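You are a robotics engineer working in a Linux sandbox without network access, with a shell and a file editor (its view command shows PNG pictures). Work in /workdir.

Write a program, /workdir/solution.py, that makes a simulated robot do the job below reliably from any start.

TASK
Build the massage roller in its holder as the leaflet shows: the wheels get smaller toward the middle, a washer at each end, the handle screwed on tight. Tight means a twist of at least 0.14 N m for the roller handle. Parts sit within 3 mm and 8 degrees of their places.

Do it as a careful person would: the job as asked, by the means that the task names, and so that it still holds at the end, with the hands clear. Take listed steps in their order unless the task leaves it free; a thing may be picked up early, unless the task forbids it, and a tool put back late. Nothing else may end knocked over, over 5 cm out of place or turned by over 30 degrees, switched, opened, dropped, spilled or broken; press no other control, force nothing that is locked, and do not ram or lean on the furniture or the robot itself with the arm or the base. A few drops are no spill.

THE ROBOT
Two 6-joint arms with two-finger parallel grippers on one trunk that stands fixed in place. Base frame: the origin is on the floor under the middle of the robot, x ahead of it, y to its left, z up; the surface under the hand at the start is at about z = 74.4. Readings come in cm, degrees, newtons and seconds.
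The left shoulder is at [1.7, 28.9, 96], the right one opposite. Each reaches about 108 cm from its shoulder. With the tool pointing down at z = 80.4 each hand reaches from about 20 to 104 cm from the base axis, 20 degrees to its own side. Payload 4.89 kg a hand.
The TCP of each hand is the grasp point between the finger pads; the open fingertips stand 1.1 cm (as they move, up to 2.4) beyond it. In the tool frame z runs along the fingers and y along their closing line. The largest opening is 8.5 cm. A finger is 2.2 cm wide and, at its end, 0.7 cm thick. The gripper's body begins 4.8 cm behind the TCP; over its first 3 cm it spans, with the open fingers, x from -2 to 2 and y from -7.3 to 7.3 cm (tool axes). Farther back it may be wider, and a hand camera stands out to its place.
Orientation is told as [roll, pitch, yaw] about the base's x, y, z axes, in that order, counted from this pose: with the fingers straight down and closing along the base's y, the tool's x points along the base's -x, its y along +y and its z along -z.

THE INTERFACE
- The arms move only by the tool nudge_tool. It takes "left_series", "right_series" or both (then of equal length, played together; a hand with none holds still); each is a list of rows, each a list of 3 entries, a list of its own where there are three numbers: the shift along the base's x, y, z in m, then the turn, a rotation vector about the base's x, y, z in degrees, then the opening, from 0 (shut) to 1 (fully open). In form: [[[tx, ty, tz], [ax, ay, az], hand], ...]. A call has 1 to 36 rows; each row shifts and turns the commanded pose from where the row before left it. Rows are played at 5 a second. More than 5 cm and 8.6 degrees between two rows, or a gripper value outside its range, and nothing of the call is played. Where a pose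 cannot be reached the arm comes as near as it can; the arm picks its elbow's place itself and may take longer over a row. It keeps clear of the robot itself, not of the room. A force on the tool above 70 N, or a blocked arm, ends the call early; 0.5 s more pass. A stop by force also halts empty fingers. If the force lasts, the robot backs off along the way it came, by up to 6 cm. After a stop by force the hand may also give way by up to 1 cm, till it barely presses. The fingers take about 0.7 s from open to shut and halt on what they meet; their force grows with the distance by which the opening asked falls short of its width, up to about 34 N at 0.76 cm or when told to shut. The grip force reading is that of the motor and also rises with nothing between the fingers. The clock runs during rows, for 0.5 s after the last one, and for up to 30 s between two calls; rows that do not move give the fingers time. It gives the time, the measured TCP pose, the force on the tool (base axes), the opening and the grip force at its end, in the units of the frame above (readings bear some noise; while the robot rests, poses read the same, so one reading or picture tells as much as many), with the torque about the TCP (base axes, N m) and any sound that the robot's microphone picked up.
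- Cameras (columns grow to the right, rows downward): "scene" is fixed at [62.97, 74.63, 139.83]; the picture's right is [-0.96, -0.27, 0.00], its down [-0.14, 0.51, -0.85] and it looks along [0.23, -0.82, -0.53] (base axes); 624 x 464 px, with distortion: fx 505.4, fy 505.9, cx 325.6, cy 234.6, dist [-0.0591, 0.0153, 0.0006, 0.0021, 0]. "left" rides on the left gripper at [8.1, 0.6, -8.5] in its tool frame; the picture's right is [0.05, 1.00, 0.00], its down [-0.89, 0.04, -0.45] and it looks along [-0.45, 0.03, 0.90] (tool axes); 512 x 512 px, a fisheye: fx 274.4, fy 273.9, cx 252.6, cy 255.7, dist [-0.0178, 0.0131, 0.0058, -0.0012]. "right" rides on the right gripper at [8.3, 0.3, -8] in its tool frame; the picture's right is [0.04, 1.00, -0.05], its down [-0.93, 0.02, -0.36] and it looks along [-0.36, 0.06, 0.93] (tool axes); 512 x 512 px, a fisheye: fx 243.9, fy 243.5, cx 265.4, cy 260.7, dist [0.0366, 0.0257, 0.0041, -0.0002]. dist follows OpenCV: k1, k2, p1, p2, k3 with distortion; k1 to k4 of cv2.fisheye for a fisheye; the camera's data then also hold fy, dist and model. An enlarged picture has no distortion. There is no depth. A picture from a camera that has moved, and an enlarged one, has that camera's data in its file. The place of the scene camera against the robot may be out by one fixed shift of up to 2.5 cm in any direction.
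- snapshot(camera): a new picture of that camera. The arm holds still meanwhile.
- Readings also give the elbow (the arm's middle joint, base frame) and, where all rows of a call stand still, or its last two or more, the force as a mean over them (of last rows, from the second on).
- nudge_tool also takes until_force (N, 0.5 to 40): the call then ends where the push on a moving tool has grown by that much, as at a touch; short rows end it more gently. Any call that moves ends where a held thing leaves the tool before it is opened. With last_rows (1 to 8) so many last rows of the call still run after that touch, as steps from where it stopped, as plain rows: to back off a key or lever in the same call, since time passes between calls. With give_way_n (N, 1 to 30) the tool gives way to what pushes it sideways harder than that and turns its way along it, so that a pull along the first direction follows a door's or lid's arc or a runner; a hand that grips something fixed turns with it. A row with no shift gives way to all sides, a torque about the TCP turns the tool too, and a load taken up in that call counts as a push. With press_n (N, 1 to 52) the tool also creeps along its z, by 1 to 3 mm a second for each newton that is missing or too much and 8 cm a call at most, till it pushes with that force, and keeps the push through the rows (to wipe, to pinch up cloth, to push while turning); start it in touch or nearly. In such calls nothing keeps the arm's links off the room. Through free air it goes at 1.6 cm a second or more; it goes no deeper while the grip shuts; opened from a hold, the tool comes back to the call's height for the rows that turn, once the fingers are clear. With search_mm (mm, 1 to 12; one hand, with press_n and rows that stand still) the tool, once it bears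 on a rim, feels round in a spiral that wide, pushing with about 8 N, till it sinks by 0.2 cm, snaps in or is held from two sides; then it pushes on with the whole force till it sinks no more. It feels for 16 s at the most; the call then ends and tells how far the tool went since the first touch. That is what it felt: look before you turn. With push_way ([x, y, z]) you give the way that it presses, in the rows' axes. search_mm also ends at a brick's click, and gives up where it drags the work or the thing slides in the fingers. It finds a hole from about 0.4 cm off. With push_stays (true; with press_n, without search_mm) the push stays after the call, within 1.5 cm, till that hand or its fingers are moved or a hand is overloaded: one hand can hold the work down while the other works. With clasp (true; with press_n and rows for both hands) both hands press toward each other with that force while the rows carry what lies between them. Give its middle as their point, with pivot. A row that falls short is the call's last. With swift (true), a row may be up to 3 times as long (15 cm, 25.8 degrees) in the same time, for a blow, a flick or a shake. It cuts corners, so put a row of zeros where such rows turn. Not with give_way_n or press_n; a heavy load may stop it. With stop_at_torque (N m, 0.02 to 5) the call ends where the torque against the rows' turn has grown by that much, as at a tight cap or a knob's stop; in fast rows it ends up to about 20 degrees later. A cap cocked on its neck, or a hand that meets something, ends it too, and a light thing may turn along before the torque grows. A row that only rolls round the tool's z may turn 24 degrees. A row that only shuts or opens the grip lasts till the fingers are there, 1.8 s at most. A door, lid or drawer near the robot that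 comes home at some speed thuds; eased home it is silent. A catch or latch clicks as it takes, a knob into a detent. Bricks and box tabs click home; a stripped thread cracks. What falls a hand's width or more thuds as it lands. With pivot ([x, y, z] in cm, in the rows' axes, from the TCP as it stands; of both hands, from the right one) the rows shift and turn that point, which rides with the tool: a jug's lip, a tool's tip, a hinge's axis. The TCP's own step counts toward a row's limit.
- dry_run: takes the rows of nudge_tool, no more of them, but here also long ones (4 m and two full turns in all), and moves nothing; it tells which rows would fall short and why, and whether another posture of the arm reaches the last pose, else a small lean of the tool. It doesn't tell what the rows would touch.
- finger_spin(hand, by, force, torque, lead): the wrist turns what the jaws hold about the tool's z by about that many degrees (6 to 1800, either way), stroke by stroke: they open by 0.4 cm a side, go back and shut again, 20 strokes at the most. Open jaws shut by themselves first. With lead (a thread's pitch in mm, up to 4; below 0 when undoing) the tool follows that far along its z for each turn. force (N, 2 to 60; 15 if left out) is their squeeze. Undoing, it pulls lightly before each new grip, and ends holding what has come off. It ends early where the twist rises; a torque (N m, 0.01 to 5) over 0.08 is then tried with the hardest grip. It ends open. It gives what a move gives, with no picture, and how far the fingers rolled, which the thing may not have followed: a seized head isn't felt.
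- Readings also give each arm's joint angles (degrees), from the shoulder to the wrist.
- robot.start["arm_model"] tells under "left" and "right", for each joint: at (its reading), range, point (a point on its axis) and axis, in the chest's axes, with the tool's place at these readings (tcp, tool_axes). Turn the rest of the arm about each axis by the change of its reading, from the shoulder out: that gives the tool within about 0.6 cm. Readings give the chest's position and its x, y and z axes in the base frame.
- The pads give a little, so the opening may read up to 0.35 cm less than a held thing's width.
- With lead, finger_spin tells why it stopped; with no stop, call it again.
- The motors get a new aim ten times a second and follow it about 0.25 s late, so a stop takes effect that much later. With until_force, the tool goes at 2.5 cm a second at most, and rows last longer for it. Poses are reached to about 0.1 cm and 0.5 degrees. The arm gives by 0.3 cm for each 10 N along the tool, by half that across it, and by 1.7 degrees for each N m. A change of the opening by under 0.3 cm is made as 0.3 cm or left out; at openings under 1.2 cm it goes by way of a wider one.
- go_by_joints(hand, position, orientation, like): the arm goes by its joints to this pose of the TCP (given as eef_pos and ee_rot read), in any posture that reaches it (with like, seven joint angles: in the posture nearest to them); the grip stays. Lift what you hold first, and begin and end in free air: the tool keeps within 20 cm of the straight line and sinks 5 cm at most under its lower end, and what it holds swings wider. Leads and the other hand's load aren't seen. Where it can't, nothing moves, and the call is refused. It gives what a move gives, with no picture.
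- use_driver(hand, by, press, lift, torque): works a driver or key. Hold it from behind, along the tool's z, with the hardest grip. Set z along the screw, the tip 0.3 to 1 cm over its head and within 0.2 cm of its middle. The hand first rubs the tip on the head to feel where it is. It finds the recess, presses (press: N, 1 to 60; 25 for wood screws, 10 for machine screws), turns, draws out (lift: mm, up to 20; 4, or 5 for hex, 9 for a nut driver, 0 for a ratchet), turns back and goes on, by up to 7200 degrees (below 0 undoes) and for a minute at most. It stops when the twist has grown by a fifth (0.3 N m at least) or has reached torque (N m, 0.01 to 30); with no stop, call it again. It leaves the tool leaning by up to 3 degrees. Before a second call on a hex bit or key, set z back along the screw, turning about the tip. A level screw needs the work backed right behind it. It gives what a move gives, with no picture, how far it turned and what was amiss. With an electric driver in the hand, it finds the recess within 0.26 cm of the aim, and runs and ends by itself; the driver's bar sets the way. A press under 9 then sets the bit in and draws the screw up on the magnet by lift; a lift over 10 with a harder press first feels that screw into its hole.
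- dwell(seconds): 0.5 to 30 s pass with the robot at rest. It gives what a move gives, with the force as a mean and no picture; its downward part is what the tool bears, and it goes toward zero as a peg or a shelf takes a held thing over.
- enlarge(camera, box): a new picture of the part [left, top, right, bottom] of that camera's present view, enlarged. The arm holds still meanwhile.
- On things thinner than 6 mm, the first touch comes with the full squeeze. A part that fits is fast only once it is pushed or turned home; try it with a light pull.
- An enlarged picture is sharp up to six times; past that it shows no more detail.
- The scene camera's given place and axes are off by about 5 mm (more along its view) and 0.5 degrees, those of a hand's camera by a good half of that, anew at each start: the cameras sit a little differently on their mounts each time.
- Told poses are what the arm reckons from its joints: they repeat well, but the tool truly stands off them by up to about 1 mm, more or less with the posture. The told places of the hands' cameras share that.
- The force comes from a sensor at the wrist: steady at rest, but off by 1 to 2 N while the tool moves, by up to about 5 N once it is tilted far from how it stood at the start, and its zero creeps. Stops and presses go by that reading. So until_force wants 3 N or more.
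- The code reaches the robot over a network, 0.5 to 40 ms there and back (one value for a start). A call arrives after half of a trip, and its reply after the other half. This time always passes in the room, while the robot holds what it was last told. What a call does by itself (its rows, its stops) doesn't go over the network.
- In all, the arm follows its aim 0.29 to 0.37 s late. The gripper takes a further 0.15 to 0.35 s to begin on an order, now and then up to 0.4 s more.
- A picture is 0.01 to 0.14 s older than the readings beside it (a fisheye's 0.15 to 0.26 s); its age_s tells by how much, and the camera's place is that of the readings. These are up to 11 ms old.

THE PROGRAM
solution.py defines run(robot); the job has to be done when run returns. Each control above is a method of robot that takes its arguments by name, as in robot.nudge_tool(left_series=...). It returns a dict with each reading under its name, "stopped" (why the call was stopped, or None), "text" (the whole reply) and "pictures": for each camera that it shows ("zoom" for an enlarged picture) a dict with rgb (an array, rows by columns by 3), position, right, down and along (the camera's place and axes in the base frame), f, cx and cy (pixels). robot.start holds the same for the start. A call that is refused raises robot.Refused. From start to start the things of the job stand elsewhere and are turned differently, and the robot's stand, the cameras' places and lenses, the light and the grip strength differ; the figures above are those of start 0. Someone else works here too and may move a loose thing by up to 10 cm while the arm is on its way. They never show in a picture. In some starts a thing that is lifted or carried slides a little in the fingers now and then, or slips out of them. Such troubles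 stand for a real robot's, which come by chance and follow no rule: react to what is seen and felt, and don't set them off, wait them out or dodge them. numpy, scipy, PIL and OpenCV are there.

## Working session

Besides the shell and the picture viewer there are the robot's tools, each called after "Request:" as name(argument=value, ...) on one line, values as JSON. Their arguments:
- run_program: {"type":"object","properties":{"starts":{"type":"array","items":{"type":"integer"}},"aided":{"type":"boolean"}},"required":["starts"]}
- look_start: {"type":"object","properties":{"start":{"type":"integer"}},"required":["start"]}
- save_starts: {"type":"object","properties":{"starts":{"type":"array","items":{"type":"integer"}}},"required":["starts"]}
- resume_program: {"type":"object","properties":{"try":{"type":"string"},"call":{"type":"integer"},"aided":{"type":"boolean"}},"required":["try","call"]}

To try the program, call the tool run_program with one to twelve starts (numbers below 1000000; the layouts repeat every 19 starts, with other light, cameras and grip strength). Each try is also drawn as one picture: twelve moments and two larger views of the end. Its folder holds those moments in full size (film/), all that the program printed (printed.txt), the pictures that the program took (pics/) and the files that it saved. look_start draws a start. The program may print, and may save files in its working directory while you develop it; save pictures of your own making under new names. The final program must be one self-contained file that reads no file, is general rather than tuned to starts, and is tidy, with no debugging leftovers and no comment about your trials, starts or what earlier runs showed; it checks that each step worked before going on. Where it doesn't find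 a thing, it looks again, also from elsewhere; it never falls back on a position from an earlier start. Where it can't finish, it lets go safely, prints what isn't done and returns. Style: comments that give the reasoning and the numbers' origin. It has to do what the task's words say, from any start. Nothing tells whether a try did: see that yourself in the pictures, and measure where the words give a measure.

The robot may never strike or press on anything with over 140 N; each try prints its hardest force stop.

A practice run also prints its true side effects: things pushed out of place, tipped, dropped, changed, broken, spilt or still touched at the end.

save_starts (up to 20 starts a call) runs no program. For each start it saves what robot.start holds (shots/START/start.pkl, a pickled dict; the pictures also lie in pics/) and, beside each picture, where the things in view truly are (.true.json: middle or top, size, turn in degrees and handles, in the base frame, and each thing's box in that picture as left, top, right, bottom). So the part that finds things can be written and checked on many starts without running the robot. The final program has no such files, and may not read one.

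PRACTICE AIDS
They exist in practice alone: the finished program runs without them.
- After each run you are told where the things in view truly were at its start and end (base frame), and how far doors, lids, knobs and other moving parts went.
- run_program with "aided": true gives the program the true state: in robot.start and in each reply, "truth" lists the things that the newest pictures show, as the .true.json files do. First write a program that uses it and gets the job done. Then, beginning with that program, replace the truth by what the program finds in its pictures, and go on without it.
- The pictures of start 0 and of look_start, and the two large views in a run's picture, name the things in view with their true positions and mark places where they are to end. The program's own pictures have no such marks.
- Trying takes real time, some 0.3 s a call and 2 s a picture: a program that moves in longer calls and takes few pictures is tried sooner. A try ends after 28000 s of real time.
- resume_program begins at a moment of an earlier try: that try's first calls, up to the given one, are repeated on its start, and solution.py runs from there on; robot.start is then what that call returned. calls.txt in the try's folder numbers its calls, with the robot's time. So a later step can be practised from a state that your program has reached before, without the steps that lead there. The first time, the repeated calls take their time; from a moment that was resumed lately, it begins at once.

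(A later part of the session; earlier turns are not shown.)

View /workdir/dev/m.png

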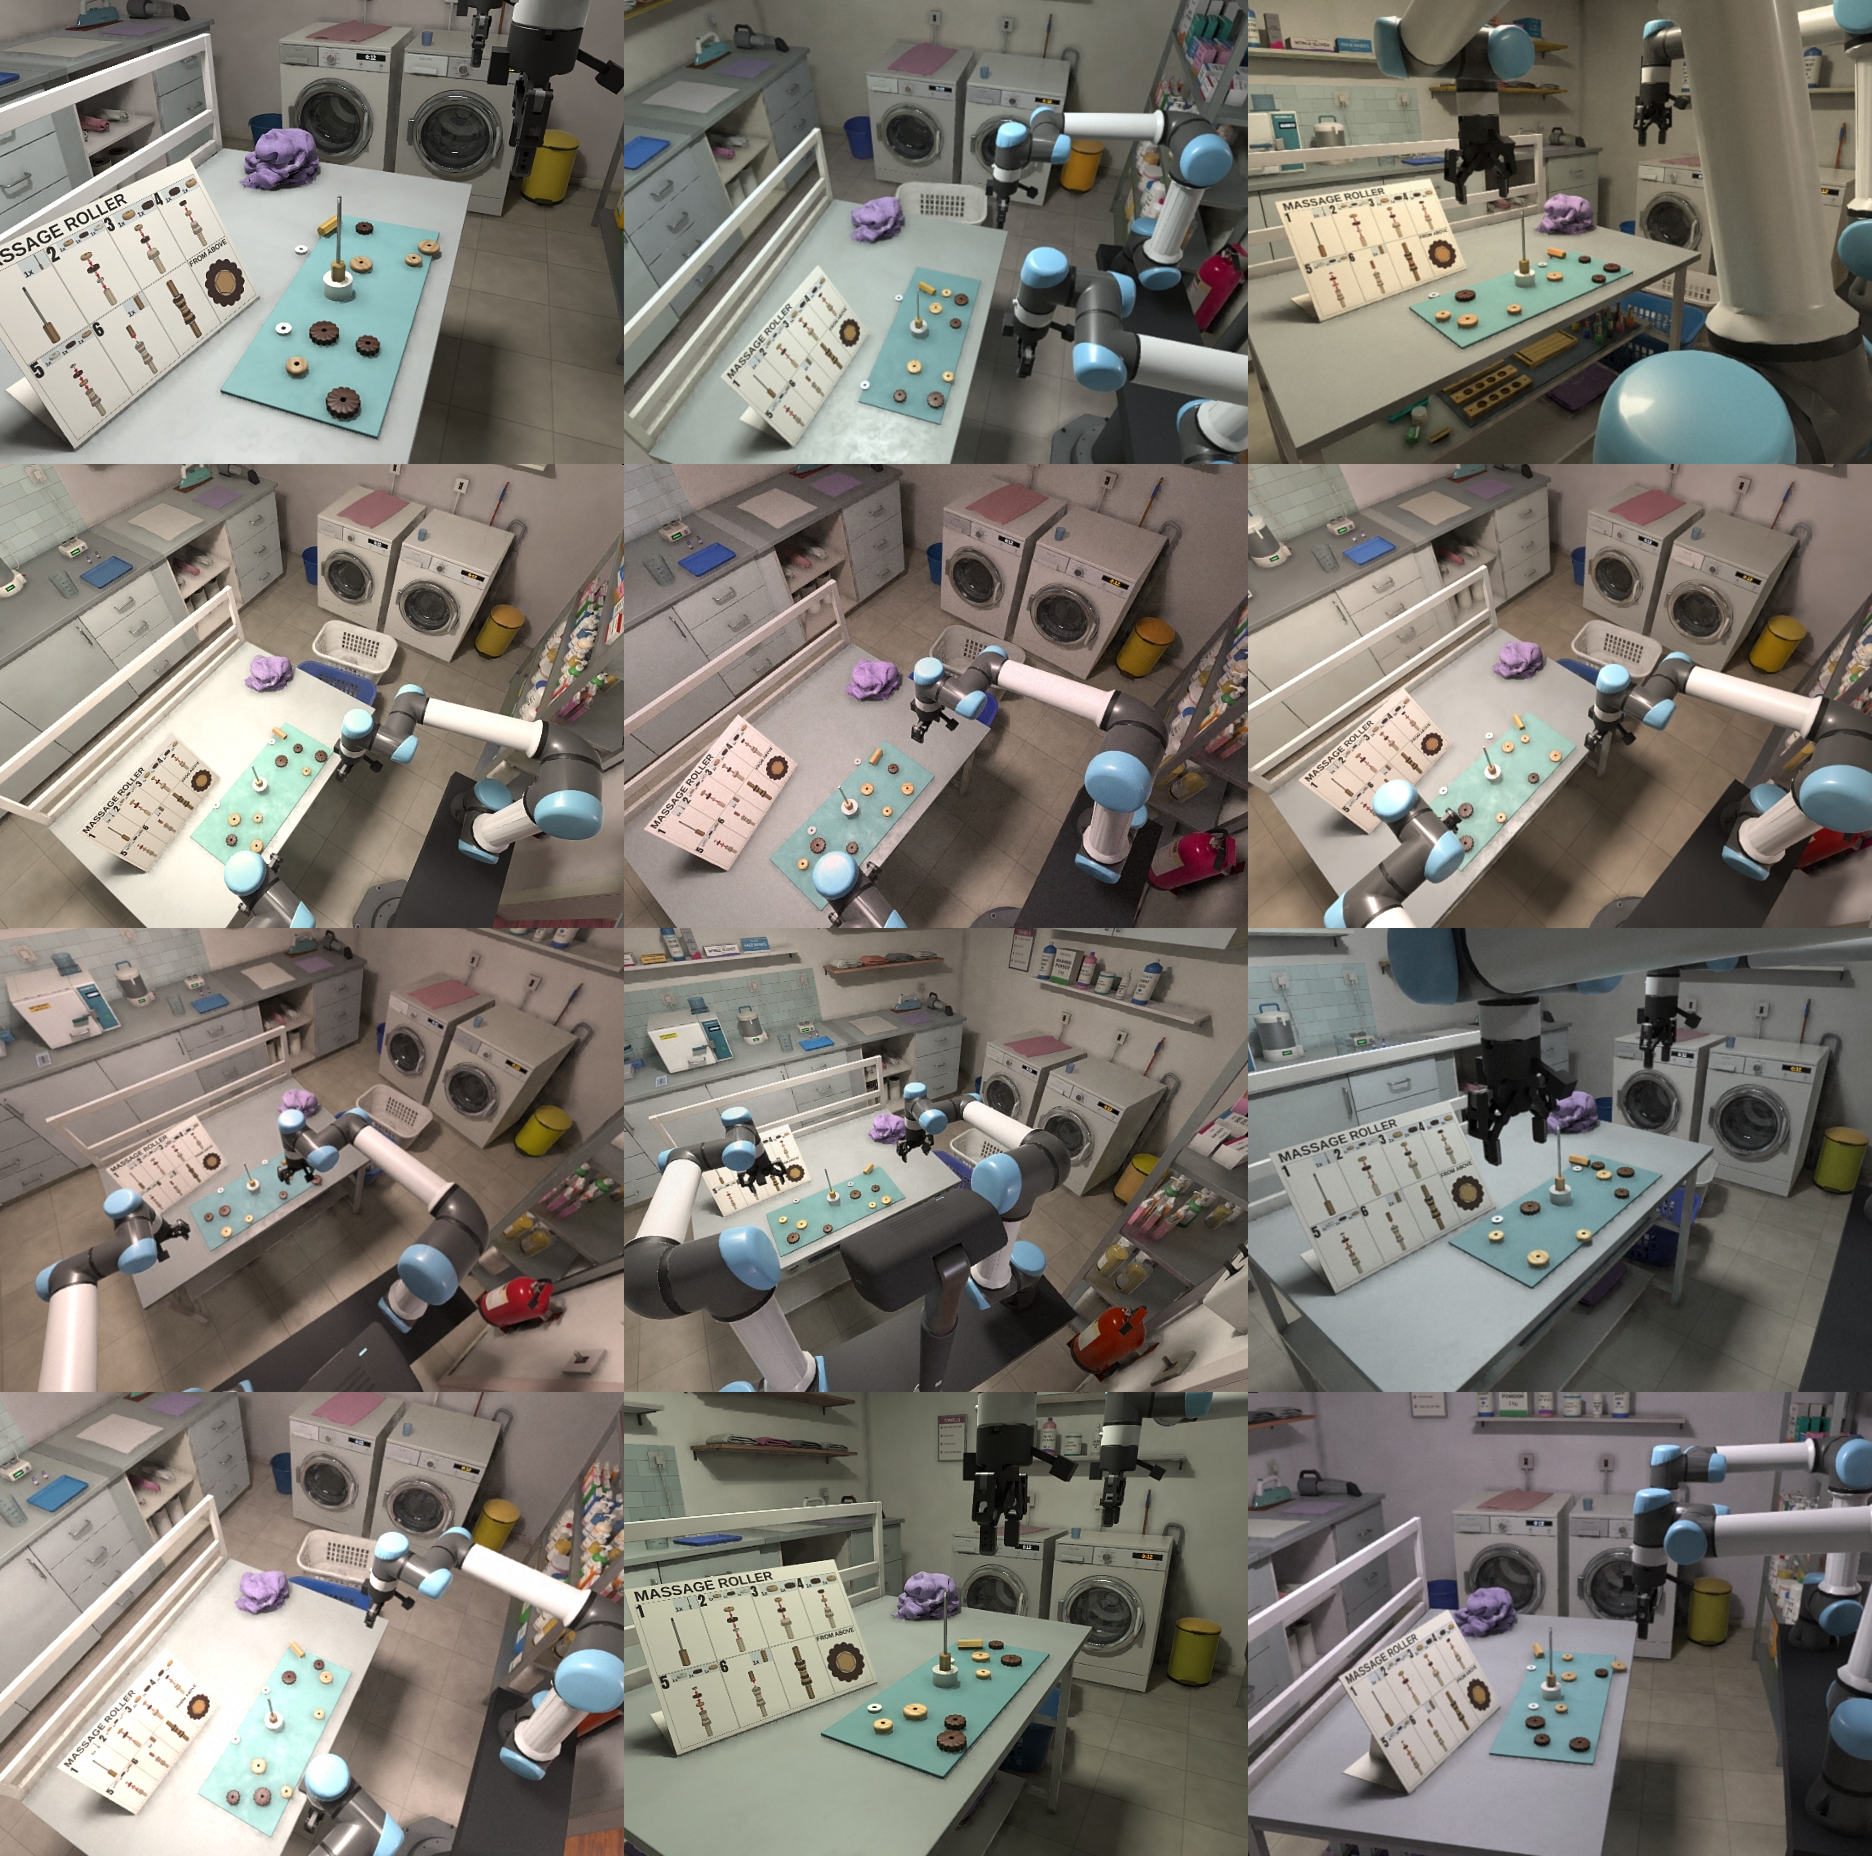

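```bash
cd /workdir; cat > solution.py <<'E'
import numpy as np, cv2, pickle
from scipy.spatial.transform import Rotation as Rot
def run(robot):
    out={}
    def z(name,cam,box):
        r=robot.enlarge(camera=cam,box=box); p=r['pictures']['zoom']; out[name]=p
        print(name,{k:(v if k!='rgb' else v.shape) for k,v in p.items()}, r['text'])
    z('leaf1','scene',[0,160,260,380])
    z('leaf2','scene',[0,190,130,320])
    z('leaf3','scene',[110,165,240,295])
    z('leaf4','scene',[30,260,160,380])
    z('leaf5','scene',[130,220,260,340])
    z('axle','scene',[260,190,370,290])
    s=robot.start
    def go(hand,cur,tgt,op=1):
        d=(np.array(tgt)-np.array(cur))/100; n=int(np.ceil(np.linalg.norm(d)/0.04))
        r=robot.nudge_tool(**{hand+'_series':[[list(d/n),[0,0,0],op]]*n}); print(r['text'], r.keys(), list(r['pictures'])); return r[hand+'_eef_pos']
    p=go('right',s['right_eef_pos'],[80,-11.2,105])
    out['a']=robot.snapshot(camera='right')['pictures']['right']
    p=go('right',p,[80,-11.2,98])
    out['b']=robot.snapshot(camera='right')['pictures']['right']
    z('b2','right',[176,200,336,400])
    p=go('right',p,[88.6,-31.7,98])
    p=go('right',p,[88.6,-31.7,80])
    out['c']=robot.snapshot(camera='right')['pictures']['right']
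    z('c2','right',[176,230,336,390])
    p=go('right',p,[88.6,-41.7,80])
    out['d']=robot.snapshot(camera='right')['pictures']['right']
    p=go('right',p,[88.6,-21.7,80])
    out['e']=robot.snapshot(camera='right')['pictures']['right']
    pickle.dump(out,open('out.pkl','wb'))
E
```

```text
(no output)
```

Request:
run_program(starts=[8], aided=true)

```text
start 8: the program ran to its end; ended at 13 s after 19 calls; force stops 0; side effects: none; picture: runs/004_start8/film.png
truly, at the start (base frame, cm): end washer middle [86.1, 5.8, 74.6], turned 120.0 degrees; large toothed wheel middle [73.5, -34.2, 74.9], turned 78.0 degrees; large smooth wheel middle [68.0, 11.3, 74.9], turned 169.0 degrees; small toothed wheel middle [68.0, -22.7, 74.9], turned -102.0 degrees; small smooth wheel middle [80.9, 11.1, 74.9], turned 61.0 degrees; small smooth wheel middle [65.1, -1.1, 74.9], turned -15.0 degrees; small toothed wheel middle [82.5, -32.9, 74.9], turned -22.0 degrees; large smooth wheel middle [77.6, -28.7, 74.9], turned 105.0 degrees; large toothed wheel middle [83.0, -2.7, 74.9], turned -35.0 degrees; end washer middle [86.7, -28.0, 74.6], turned 23.0 degrees; roller handle middle [88.6, -31.7, 75.4], turned 3.0 degrees; roller axle middle [79.9, -11.2, 85.0], turned -89.0 degrees; roller work board middle [77.1, -11.3, 75.5], turned -89.0 degrees
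truly, at the end (base frame, cm): end washer middle [86.1, 5.8, 74.6], turned 120.0 degrees; large toothed wheel middle [73.5, -34.2, 74.9], turned 78.0 degrees; large smooth wheel middle [68.0, 11.3, 74.9], turned 169.0 degrees; small toothed wheel middle [68.0, -22.7, 74.9], turned -102.0 degrees; small smooth wheel middle [80.9, 11.1, 74.9], turned 61.0 degrees; small smooth wheel middle [65.1, -1.1, 74.9], turned -15.0 degrees; small toothed wheel middle [82.5, -32.9, 74.9], turned -22.0 degrees; large smooth wheel middle [77.6, -28.7, 74.9], turned 105.0 degrees; large toothed wheel middle [83.0, -2.7, 74.9], turned -35.0 degrees; end washer middle [86.7, -28.0, 74.6], turned 23.0 degrees; roller handle middle [88.6, -31.7, 75.4], turned 3.0 degrees; roller axle middle [79.9, -11.2, 85.0], turned -89.0 degrees; roller work board middle [77.1, -11.3, 75.5], turned -89.0 degrees; polish work board middle [92.3, -27.1, 41.8], turned -89.0 degrees; lilac t-shirt middle [113.0, -58.1, 77.8], its own corners (two of the hem, then the upper outer ends) [[113.9, -67.5, 73.7], [111.2, -57.1, 73.6], [126.0, -66.0, 74.6], [107.1, -65.1, 73.5]], the middle of its top edge [116.0, -47.1, 73.9], 12% lying open; massage roller leaflet middle [102.4, 21.3, 86.7], turned -92.0 degrees
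.9243]), 'f': 781.5, 'cx': 277.3, 'cy': 113.2, 'age_s': 0.24, 'rgb': (512, 512, 3)} 2.93 times; it has an f, cx and cy of its own
time: 11.1
left_eef_pos: [57.76, 24.88, 108.45]
left_ee_rot: [-0.1, 0.0, 0.1]
left_ft_force: [-0.4, 0.3, 0.6]
left_ft_torque: [-0.04, -0.07, 0.0]
left_gripper_width: 8.51
left_grasp_force: 0.0
left_joint angles: [4.0, 5.4, 0.0, 92.9, 98.3, 89.9, 4.1]
left_elbow: [9.99, 41.0, 138.31]
right_eef_pos: [88.62, -41.77, 80.03]
right_ee_rot: [0.1, 0.0, 0.1]
right_ft_force: [-0.1, 0.6, -0.5]
right_ft_torque: [-0.06, -0.01, -0.01]
right_gripper_width: 8.51
right_grasp_force: 0.1
right_joint angles: [-9.2, 56.5, 0.0, 56.4, 112.8, 89.9, -9.3]
right_elbow: [41.1, -46.99, 119.48]
right joints allow a turn about the tool's z of: [180.0, -160.0]
chest position: [-0.01, 0.01, 96.0]
chest axes: [[1.0, -0.0001, 0.0], [0.0001, 1.0, 0.0], [0.0, 0.0, 1.0]] dict_keys(['stopped', 'text', 'time', 'left_eef_pos', 'left_ee_rot', 'left_ft_force', 'left_ft_torque', 'left_gripper_width', 'left_grasp_force', 'left_joint angles', 'left_elbow', 'right_eef_pos', 'right_ee_rot', 'right_ft_force', 'right_ft_torque', 'right_gripper_width', 'right_grasp_force', 'right_joint angles', 'right_elbow', "right joints allow a turn about the tool's z of", 'chest position', 'chest axes', 'truth', 'pictures']) []
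time: 12.9
left_eef_pos: [57.76, 24.9, 108.45]
left_ee_rot: [-0.1, 0.0, 0.1]
left_ft_force: [-0.3, 0.0, 0.8]
left_ft_torque: [0.01, -0.04, 0.01]
left_gripper_width: 8.51
left_grasp_force: 0.0
left_joint angles: [4.0, 5.4, 0.0, 92.9, 98.3, 89.9, 4.1]
left_elbow: [9.99, 41.0, 138.31]
right_eef_pos: [88.59, -21.68, 79.95]
right_ee_rot: [-0.1, 0.0, 0.1]
right_ft_force: [0.3, -0.5, 0.1]
right_ft_torque: [0.08, 0.01, -0.01]
right_gripper_width: 8.51
right_grasp_force: 0.0
right_joint angles: [4.8, 60.4, 0.0, 48.6, 109.0, 90.1, 4.7]
right_elbow: [42.8, -38.2, 117.0]
right joints allow a turn about the tool's z of: [170.0, -180.0]
chest position: [-0.01, 0.02, 96.0]
chest axes: [[1.0, 0.0001, 0.0], [-0.0001, 1.0, -0.0001], [0.0, 0.0001, 1.0]] dict_keys(['stopped', 'text', 'time', 'left_eef_pos', 'left_ee_rot', 'left_ft_force', 'left_ft_torque', 'left_gripper_width', 'left_grasp_force', 'left_joint angles', 'left_elbow', 'right_eef_pos', 'right_ee_rot', 'right_ft_force', 'right_ft_torque', 'right_gripper_width', 'right_grasp_force', 'right_joint angles', 'right_elbow', "right joints allow a turn about the tool's z of", 'chest position', 'chest axes', 'truth', 'pictures']) []
```

```bash
cd /workdir; ls -R runs/004_start8; cat runs/004_start8/calls.txt | cut -c1-200; head -c 2500 runs/004_start8/printed.txt; cat > dev/mont.py <<'E'
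import sys,cv2,numpy as np
def mont(ims,cols,out,size=None):
    if size: ims=[cv2.resize(i,(int(i.shape[1]*size/max(i.shape[:2])),int(i.shape[0]*size/max(i.shape[:2]))),interpolation=cv2.INTER_AREA if size<max(i.shape[:2]) else cv2.INTER_CUBIC) for i in ims]
    h=max(i.shape[0] for i in ims);w=max(i.shape[1] for i in ims)
    rows=-(-len(ims)//cols);M=np.zeros((rows*h,cols*w,3),np.uint8)
    for k,i in enumerate(ims):
        if i.ndim==2: i=np.dstack([i]*3)
        M[k//cols*h:k//cols*h+i.shape[0],k%cols*w:k%cols*w+i.shape[1]]=i
    cv2.imwrite(out,M)
if __name__=='__main__':
    mont([cv2.imread(f) for f in sys.argv[3:]],int(sys.argv[1]),'/workdir/dev/m.png',int(sys.argv[2]) or None)
E
python3 dev/mont.py 3 0 $(ls runs/004_start8/pics/*zoom.png | head -6)
```

```text
runs/004_start8:
calls.txt
film
film.png
out.pkl
pics
printed.txt
solution.py

runs/004_start8/film:
00_0s.png
01_0s.png
02_7s.png
03_7s.png
04_7s.png
05_7s.png
06_13s.png
07_13s.png
08_13s.png
09_13s.png
10_13s.png
11_13s.png

runs/004_start8/pics:
000_left.json
000_left.png
000_right.json
000_right.png
000_scene.json
000_scene.png
001_zoom.json
001_zoom.png
002_zoom.json
002_zoom.png
003_zoom.json
003_zoom.png
004_zoom.json
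004_zoom.png
005_zoom.json
005_zoom.png
006_zoom.json
006_zoom.png
008_right.json
008_right.png
010_right.json
010_right.png
011_zoom.json
011_zoom.png
015_right.json
015_right.png
016_zoom.json
016_zoom.png
018_right.json
018_right.png
021_right.json
021_right.png
1 0.0 s enlarge
2 0.0 s enlarge
3 0.1 s enlarge
4 0.1 s enlarge
5 0.1 s enlarge
6 0.1 s enlarge
7 3.0 s nudge_tool
8 3.0 s snapshot
9 4.3 s nudge_tool
10 4.3 s snapshot
11 4.3 s enlarge
12 7.1 s nudge_tool
13 9.6 s nudge_tool
14 9.6 s snapshot
15 9.7 s enlarge
16 11.1 s nudge_tool
17 11.1 s snapshot
18 12.9 s nudge_tool
19 12.9 s snapshot
leaf1 {'position': array([ 17.66,  63.94, 133.17]), 'right': array([-0.8024, -0.5968,  0.    ]), 'down': array([-0.2565,  0.3448, -0.9029]), 'along': array([ 0.5389, -0.7245, -0.4297]), 'f': 830.7, 'cx': 701.7, 'cy': 144.4, 'age_s': 0.015, 'rgb': (458, 624, 3)} 1.97 times; it has an f, cx and cy of its own
leaf2 {'position': array([ 17.66,  63.94, 133.17]), 'right': array([-0.8024, -0.5968,  0.    ]), 'down': array([-0.2565,  0.3448, -0.9029]), 'along': array([ 0.5389, -0.7245, -0.4297]), 'f': 1411.7, 'cx': 1192.4, 'cy': 139.5, 'age_s': 0.025, 'rgb': (458, 624, 3)} 3.35 times; it has an f, cx and cy of its own
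leaf3 {'position': array([ 17.66,  63.94, 133.17]), 'right': array([-0.8024, -0.5968,  0.    ]), 'down': array([-0.2565,  0.3448, -0.9029]), 'along': array([ 0.5389, -0.7245, -0.4297]), 'f': 1451.2, 'cx': 854.5, 'cy': 228.2, 'age_s': 0.035, 'rgb': (458, 624, 3)} 3.45 times; it has an f, cx and cy of its own
leaf4 {'position': array([ 17.66,  63.94, 133.17]), 'right': array([-0.8024, -0.5968,  0.    ]), 'down': array([-0.2565,  0.3448, -0.9029]), 'along': array([ 0.5389, -0.7245, -0.4297]), 'f': 1517.4, 'cx': 1189.7, 'cy': -110.7, 'age_s': 0.045, 'rgb': (458, 624, 3)} 3.60 times; it has an f, cx and cy of its own
leaf5 {'position': array([ 17.66,  63.94, 133.17]), 'right': array([-0.8024, -0.5968,  0.    ]), 'down': array([-0.2565,  0.3448, -0.9029]), 'along': array([ 0.5389, -0.7245, -0.4297]), 'f': 1571.2, 'cx': 823.4, 'cy': 37.1, 'age_s': 0.045, 'rgb': (458, 624, 3)} 3.73 times; it has an f, cx and cy of its own
axle {'position': array([ 17.66,  63.94, 133.17]), 'right': array([-0.8024, -0.5968,  0.    ]), 'down': array([-0.2565,  0.3448, -0.9029]), 'along': array([ 0.5389, -0.7245, -0.4297]), 'f': 1923.5, 'cx': 378.4, 'cy': 182.3, 'age_s': 0.022, 'rgb': (458, 624, 3)} 4.57 times; it has an f, cx and cy of its own
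time: 3.0
left_eef_pos: [57.75, 24.89, 108.45]
left_ee_rot: [-0.1, 0.0, 0.1]
left_ft_force: [-0.4, -1.1, 0.5]
left_ft_torque: [0.16, -0.05, -0.01]
left_gripper_width: 8.51
left_grasp_force: 0.0
left_joint angles: [4.0, 5.4, 0.0, 92.9, 98.3, 89.9, 4.1]
left_elbow: [9.9, 41.0, 138.31]
right_eef_pos: [79.97, -11.29, 105.09]
right_ee_rot: [0.0, 0.0, 0.1]
right_ft_force: [0.2, -0.4, -0.2]
right_ft_torque: [0.08, 0.03, -0.02]
right_gripper_width: 8.51
right_grasp_force: 0.2
right_joint angles: [12.9, 44.7, 0.0, 40.8, 85.5, 90.0, 12.8]
right_elbow: [34.98, -34.6, 126.19]
right joints allow a turn about the tool's z of: [160.0, -180.0]
chest posi
```

View /workdir/dev/m.png

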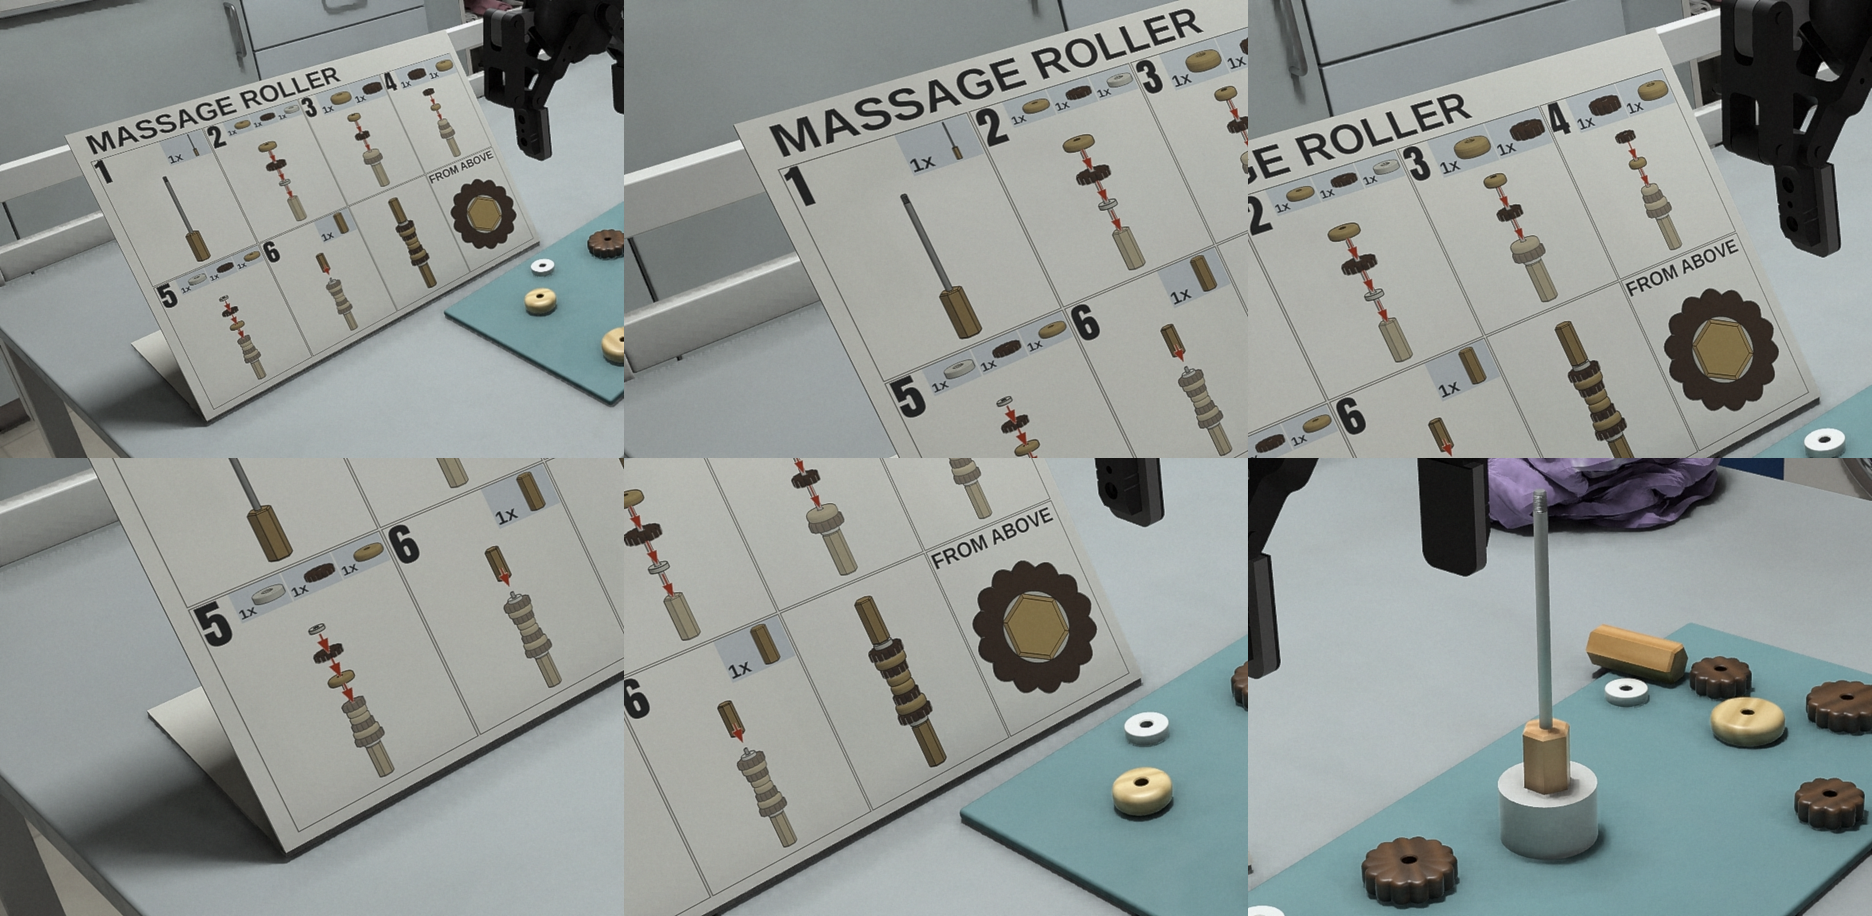

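```bash
cd /workdir; cd runs/004_start8/pics; python3 /workdir/dev/mont.py 3 620 008_right.png 010_right.png 011_zoom.png 015_right.png 016_zoom.png 018_right.png
```

```text
(no output)
```

View /workdir/dev/m.png

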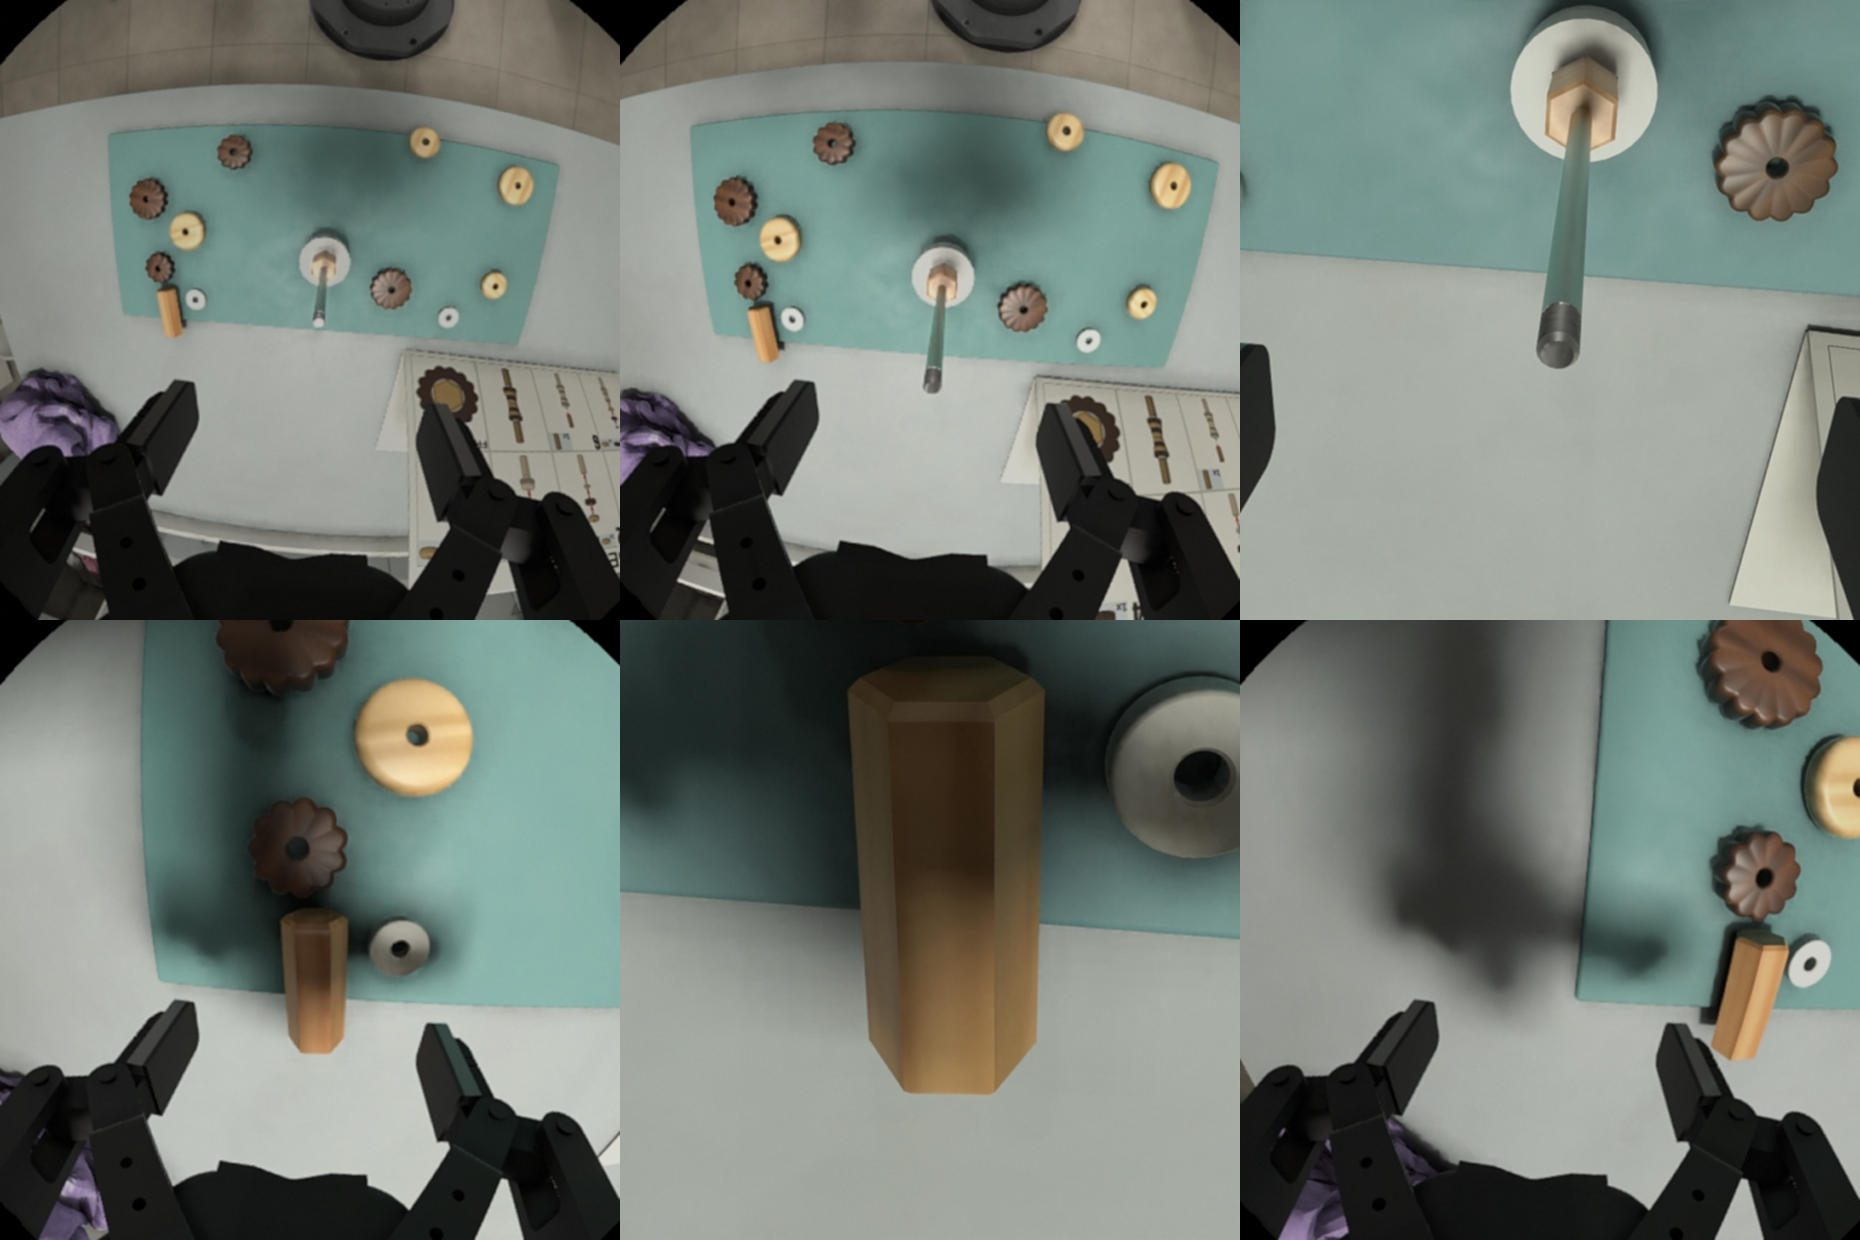

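```bash
cd /workdir; cat > dev/tab2.py <<'E'
import pickle,json,numpy as np,cv2
for s in range(19):
    th={}
    for ss in [s,s+19]:
      if ss>28: continue
      for c in ['scene','left','right']:
        for t in json.load(open(f'shots/{ss}/pics/000_{c}.true.json'))['things']:
            if not any(t['name']==k[0] and np.linalg.norm(np.subtract(k[1],t['centre']))<1 for k in th): th[(t['name'],tuple(t['centre']))]=t
    P=[t for t in th.values() if 'wheel' in t['name'] or 'washer' in t['name']]
    gaps=sorted(round(float(np.linalg.norm(np.subtract(a['centre'],b['centre'])[:2])-a['size'][0]/2-b['size'][0]/2),1) for i,a in enumerate(P) for b in P[:i])
    ax=[t for t in th.values() if 'axle' in t['name']]
    dr=[round(float(min(np.linalg.norm(np.subtract(a['centre'],ax[0]['centre'])[:2]) for a in P)),1)] if ax else None
    print(s,len(P),'gaps',gaps[:3],'tilts',[(t['name'],t['tilt']) for t in P if t['tilt']], 'feet',sorted(set(t['foot_top_z'][0] for t in P)),'rod',dr,'xr',min(t['centre'][0] for t in P),max(t['centre'][0] for t in P), sorted(set(t['size'][0] for t in P)))
im=cv2.imread('shots/10/pics/000_scene.png')[0:170,300:560]
im2=cv2.imread('shots/8/pics/000_scene.png')[60:250,180:470]
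cv2.imwrite('dev/m.png',np.hstack([cv2.resize((255*(i/255)**.5).astype('uint8'),(780,510),interpolation=cv2.INTER_CUBIC) for i in (im,im2)]))
E
python3 dev/tab2.py
```

```text
0 10 gaps [2.0, 3.2, 3.4] tilts [] feet [74.4, 75.1] rod [9.8] xr 65.3 93.0 [3.0, 3.8, 4.3, 5.0, 5.4]
1 10 gaps [1.4, 3.8, 4.0] tilts [] feet [74.8, 75.5] rod [10.9] xr 67.2 92.1 [2.9, 3.7, 4.1, 4.8, 5.3]
2 10 gaps [2.5, 4.4, 5.0] tilts [] feet [73.2, 73.9] rod [8.7] xr 66.4 90.0 [2.9, 3.7, 4.2, 4.8, 5.3]
3 10 gaps [2.8, 4.0, 4.5] tilts [] feet [74.9] rod [12.7] xr 67.7 92.6 [3.0, 3.9, 4.4, 5.1, 5.6]
4 10 gaps [1.9, 2.6, 5.4] tilts [] feet [73.9, 74.7] rod [9.1] xr 68.9 91.6 [2.9, 3.7, 4.2, 4.9, 5.3]
5 10 gaps [2.7, 3.1, 3.3] tilts [] feet [73.2, 74.0] rod [12.5] xr 66.3 96.4 [3.0, 3.8, 4.3, 5.0, 5.5]
6 10 gaps [2.6, 3.5, 5.2] tilts [] feet [75.7] rod [15.2] xr 66.2 91.7 [3.0, 3.8, 4.3, 5.0, 5.5]
7 10 gaps [2.0, 2.4, 3.5] tilts [] feet [73.8] rod [10.1] xr 65.1 87.7 [3.0, 3.8, 4.3, 5.0, 5.4]
8 10 gaps [1.7, 1.9, 2.9] tilts [] feet [74.2] rod [9.0] xr 65.1 86.7 [2.9, 3.7, 4.2, 4.9, 5.4]
9 10 gaps [1.2, 2.8, 4.0] tilts [] feet [75.6] rod [12.7] xr 67.4 90.9 [3.1, 3.9, 4.4, 5.1, 5.6]
10 10 gaps [1.5, 2.5, 3.4] tilts [] feet [75.4] rod [9.3] xr 67.1 85.9 [2.9, 3.7, 4.2, 4.9, 5.4]
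11 10 gaps [2.9, 3.4, 4.3] tilts [('large smooth wheel', 12)] feet [74.4, 75.3] rod [8.0] xr 63.9 89.3 [2.9, 3.7, 4.2, 4.9, 5.4]
12 10 gaps [1.4, 2.1, 2.3] tilts [] feet [75.8] rod [11.8] xr 68.3 87.9 [3.0, 3.8, 4.3, 5.0, 5.5]
13 10 gaps [2.7, 2.9, 3.6] tilts [] feet [74.2] rod None xr 64.7 88.3 [2.9, 3.7, 4.2, 4.8, 5.3]
14 10 gaps [2.4, 2.4, 2.5] tilts [] feet [73.9, 74.7] rod [13.8] xr 61.7 90.1 [3.1, 3.9, 4.4, 5.1, 5.6]
15 10 gaps [1.3, 4.1, 4.3] tilts [('end washer', 18)] feet [74.4, 74.6, 75.3] rod [10.6] xr 66.8 91.7 [2.9, 3.6, 4.1, 4.8, 5.2]
16 10 gaps [1.6, 2.8, 3.0] tilts [] feet [74.0] rod [11.1] xr 65.5 88.5 [3.1, 3.9, 4.4, 5.2, 5.6]
17 10 gaps [3.7, 4.0, 4.8] tilts [] feet [74.9] rod None xr 63.7 87.6 [3.0, 3.8, 4.3, 5.0, 5.4]
18 10 gaps [1.0, 1.6, 2.6] tilts [('end washer', 21)] feet [74.2, 75.2] rod [13.7] xr 65.6 91.5 [3.1, 3.9, 4.4, 5.2, 5.6]
```

View /workdir/dev/m.png

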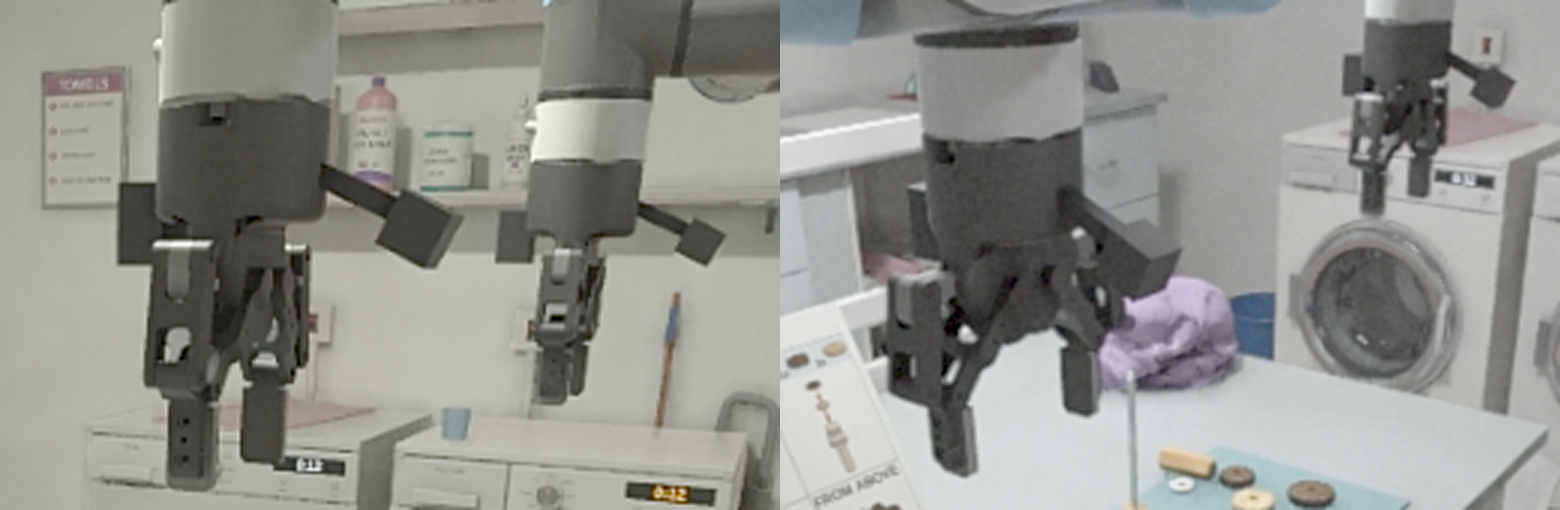

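```bash
cd /workdir; cat > dev/base.py <<'E'
import numpy as np, cv2, pickle
from scipy.spatial.transform import Rotation as Rot
R0=np.diag([-1.,1,-1])
def att(h,l):
    return Rot.from_euler('ZY',[h-180,l],degrees=True).as_matrix()@R0
def tip(w): return 2.4-5.67+np.sqrt(5.7**2-(w/2-.6)**2)
class Arm:
    def __init__(s,robot,side):
        s.r=robot;s.side=side;s.take(robot.start);s.op=s.w/8.5 if robot.start[side+'_grasp_force']<10 else 0
        x=s.R[:,0]; s.h=np.degrees(np.arctan2(x[1],x[0]))%360; s.l=np.degrees(np.arcsin(x[2]))
    def take(s,r):
        s.last=r;s.p=np.array(r[s.side+'_eef_pos']);s.R=Rot.from_euler('xyz',r[s.side+'_ee_rot'],degrees=True).as_matrix()@R0
        s.F=np.array(r[s.side+'_ft_force']);s.w=r[s.side+'_gripper_width'];return r
    def log(s,tag):
        r=s.last
        extra=[l for l in r['text'].split('\n') if not l.startswith(('left_','right_','chest','time','left joints','right joints'))]
        print(tag,r['time'],s.side,s.p,r[s.side+'_ee_rot'],'F',s.F,r[s.side+'_ft_torque'],'w',s.w,r[s.side+'_grasp_force'],r['stopped'],extra)
    def go(s,p,h=None,l=None,op=None,pt=np.zeros(3),step=4,tag='go',**kw):
        h=s.h if h is None else h;l=s.l if l is None else l
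        if op is not None:s.op=op
        p=np.array(p,float);a=s.p+s.R@pt
        n=int(max(np.ceil(np.linalg.norm(p-a)/step),np.ceil(np.hypot(h-s.h,l-s.l)/7.5),1))
        rows=[];P,R=s.p,s.R
        for i in range(1,n+1):
            t=i/n;Rn=att(s.h+(h-s.h)*t,s.l+(l-s.l)*t);Pn=a+(p-a)*t-Rn@pt
            rows.append([((Pn-P)/100).tolist(),Rot.from_matrix(Rn@R.T).as_rotvec(degrees=True).tolist(),float(s.op)]);P,R=Pn,Rn
        for i in range(0,n,36):
            s.take(s.r.nudge_tool(**{s.side+'_series':rows[i:i+36]},**kw))
        s.h,s.l=h,l
        s.log(tag+' err %s %s'%(np.round(s.p-P,2),np.round(Rot.from_matrix(s.R@R.T).as_rotvec(degrees=True),1)))
        return s.last['stopped']
    def grip(s,op,n=1):
        s.op=op;s.take(s.r.nudge_tool(**{s.side+'_series':[[[0,0,0],[0,0,0],float(op)]]*n}));s.log('grip')
    def snap(s): return s.r.snapshot(camera=s.side)['pictures'][s.side]
    def zoom(s,box): return s.r.enlarge(camera=s.side,box=box)['pictures']['zoom']
E
cat dev/base.py - > solution.py <<'E'
def run(robot):
    T=robot.start['truth'];print(T)
    T=T['things'] if isinstance(T,dict) else T
    A={k:Arm(robot,k) for k in('left','right')}
    ax=[t for t in T if 'axle' in t['name']][0];rod=np.array(ax['centre'][:2]);top=ax['foot_top_z'][1]
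    seat=ax['foot_top_z'][0]+6.6
    for name,sd in [('end washer','left'),('large toothed wheel','right'),('large smooth wheel','left'),('small toothed wheel','right')]:
        t=[t for t in T if t['name']==name and (t['centre'][1]>rod[1])==(sd=='left')][0]
        a=A[sd];h=50 if sd=='right' else 310
        D=t['size'][0];c=np.array(t['centre'][:2]);z=t['foot_top_z'][0]
        pt=np.array([-1.0,0,tip(D)])
        a.go([*c,top+4],h,40,(D+1.4)/8.5,pt);a.snap()
        a.go([*c,z+3],pt=pt);a.snap();a.zoom([176,246,336,406])
        a.go([*c,z-1],pt=pt,step=.25,until_force=4,tag='touch')
        print('corner z',(a.p+a.R@[-1.1,0,tip(a.w)])[2],z)
        a.go([*c,z+.12],pt=pt)
        a.grip(0,2)
        a.go([*c,top+2],pt=pt);a.zoom([176,246,336,406])
        d=np.array([np.cos(np.radians(h)),np.sin(np.radians(h))])
        a.go([*(rod-d*5),top+1],pt=pt);a.snap();a.zoom([206,190,306,290])
        a.go([*rod,top+.4],pt=pt);a.go([*rod,top+.3],pt=pt);a.zoom([206,276,306,376])
        st=a.go([*rod,top-2],pt=pt,step=.2,until_force=5,tag='insert')
        if st:
            a.take(robot.nudge_tool(**{sd+'_series':[[[0,0,0],[0,0,0],0]]*3},press_n=5,search_mm=4,push_way=[0,0,-1]));a.log('search')
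        a.zoom([206,276,306,376])
        a.go([*rod,max(seat+.2,top-11)],pt=pt,step=.5,until_force=10,tag='lower');a.snap()
        robot.enlarge(camera='scene',box=[240,170,390,290])
        a.grip((D+1.4)/8.5)
        a.go([*rod,top+4],pt=pt)
        a.go([*(rod-d*5),top+1],pt=pt);a.zoom([206,190,306,290])
        a.go([rod[0]-10,rod[1]+(25 if sd=='left' else -25),top+6],pt=pt)
        seat+=t['size'][2]
        print([t for t in robot.snapshot(camera='scene')['truth'] if abs(t['centre'][1]-rod[1])<2])
E
```

```text
(no output)
```

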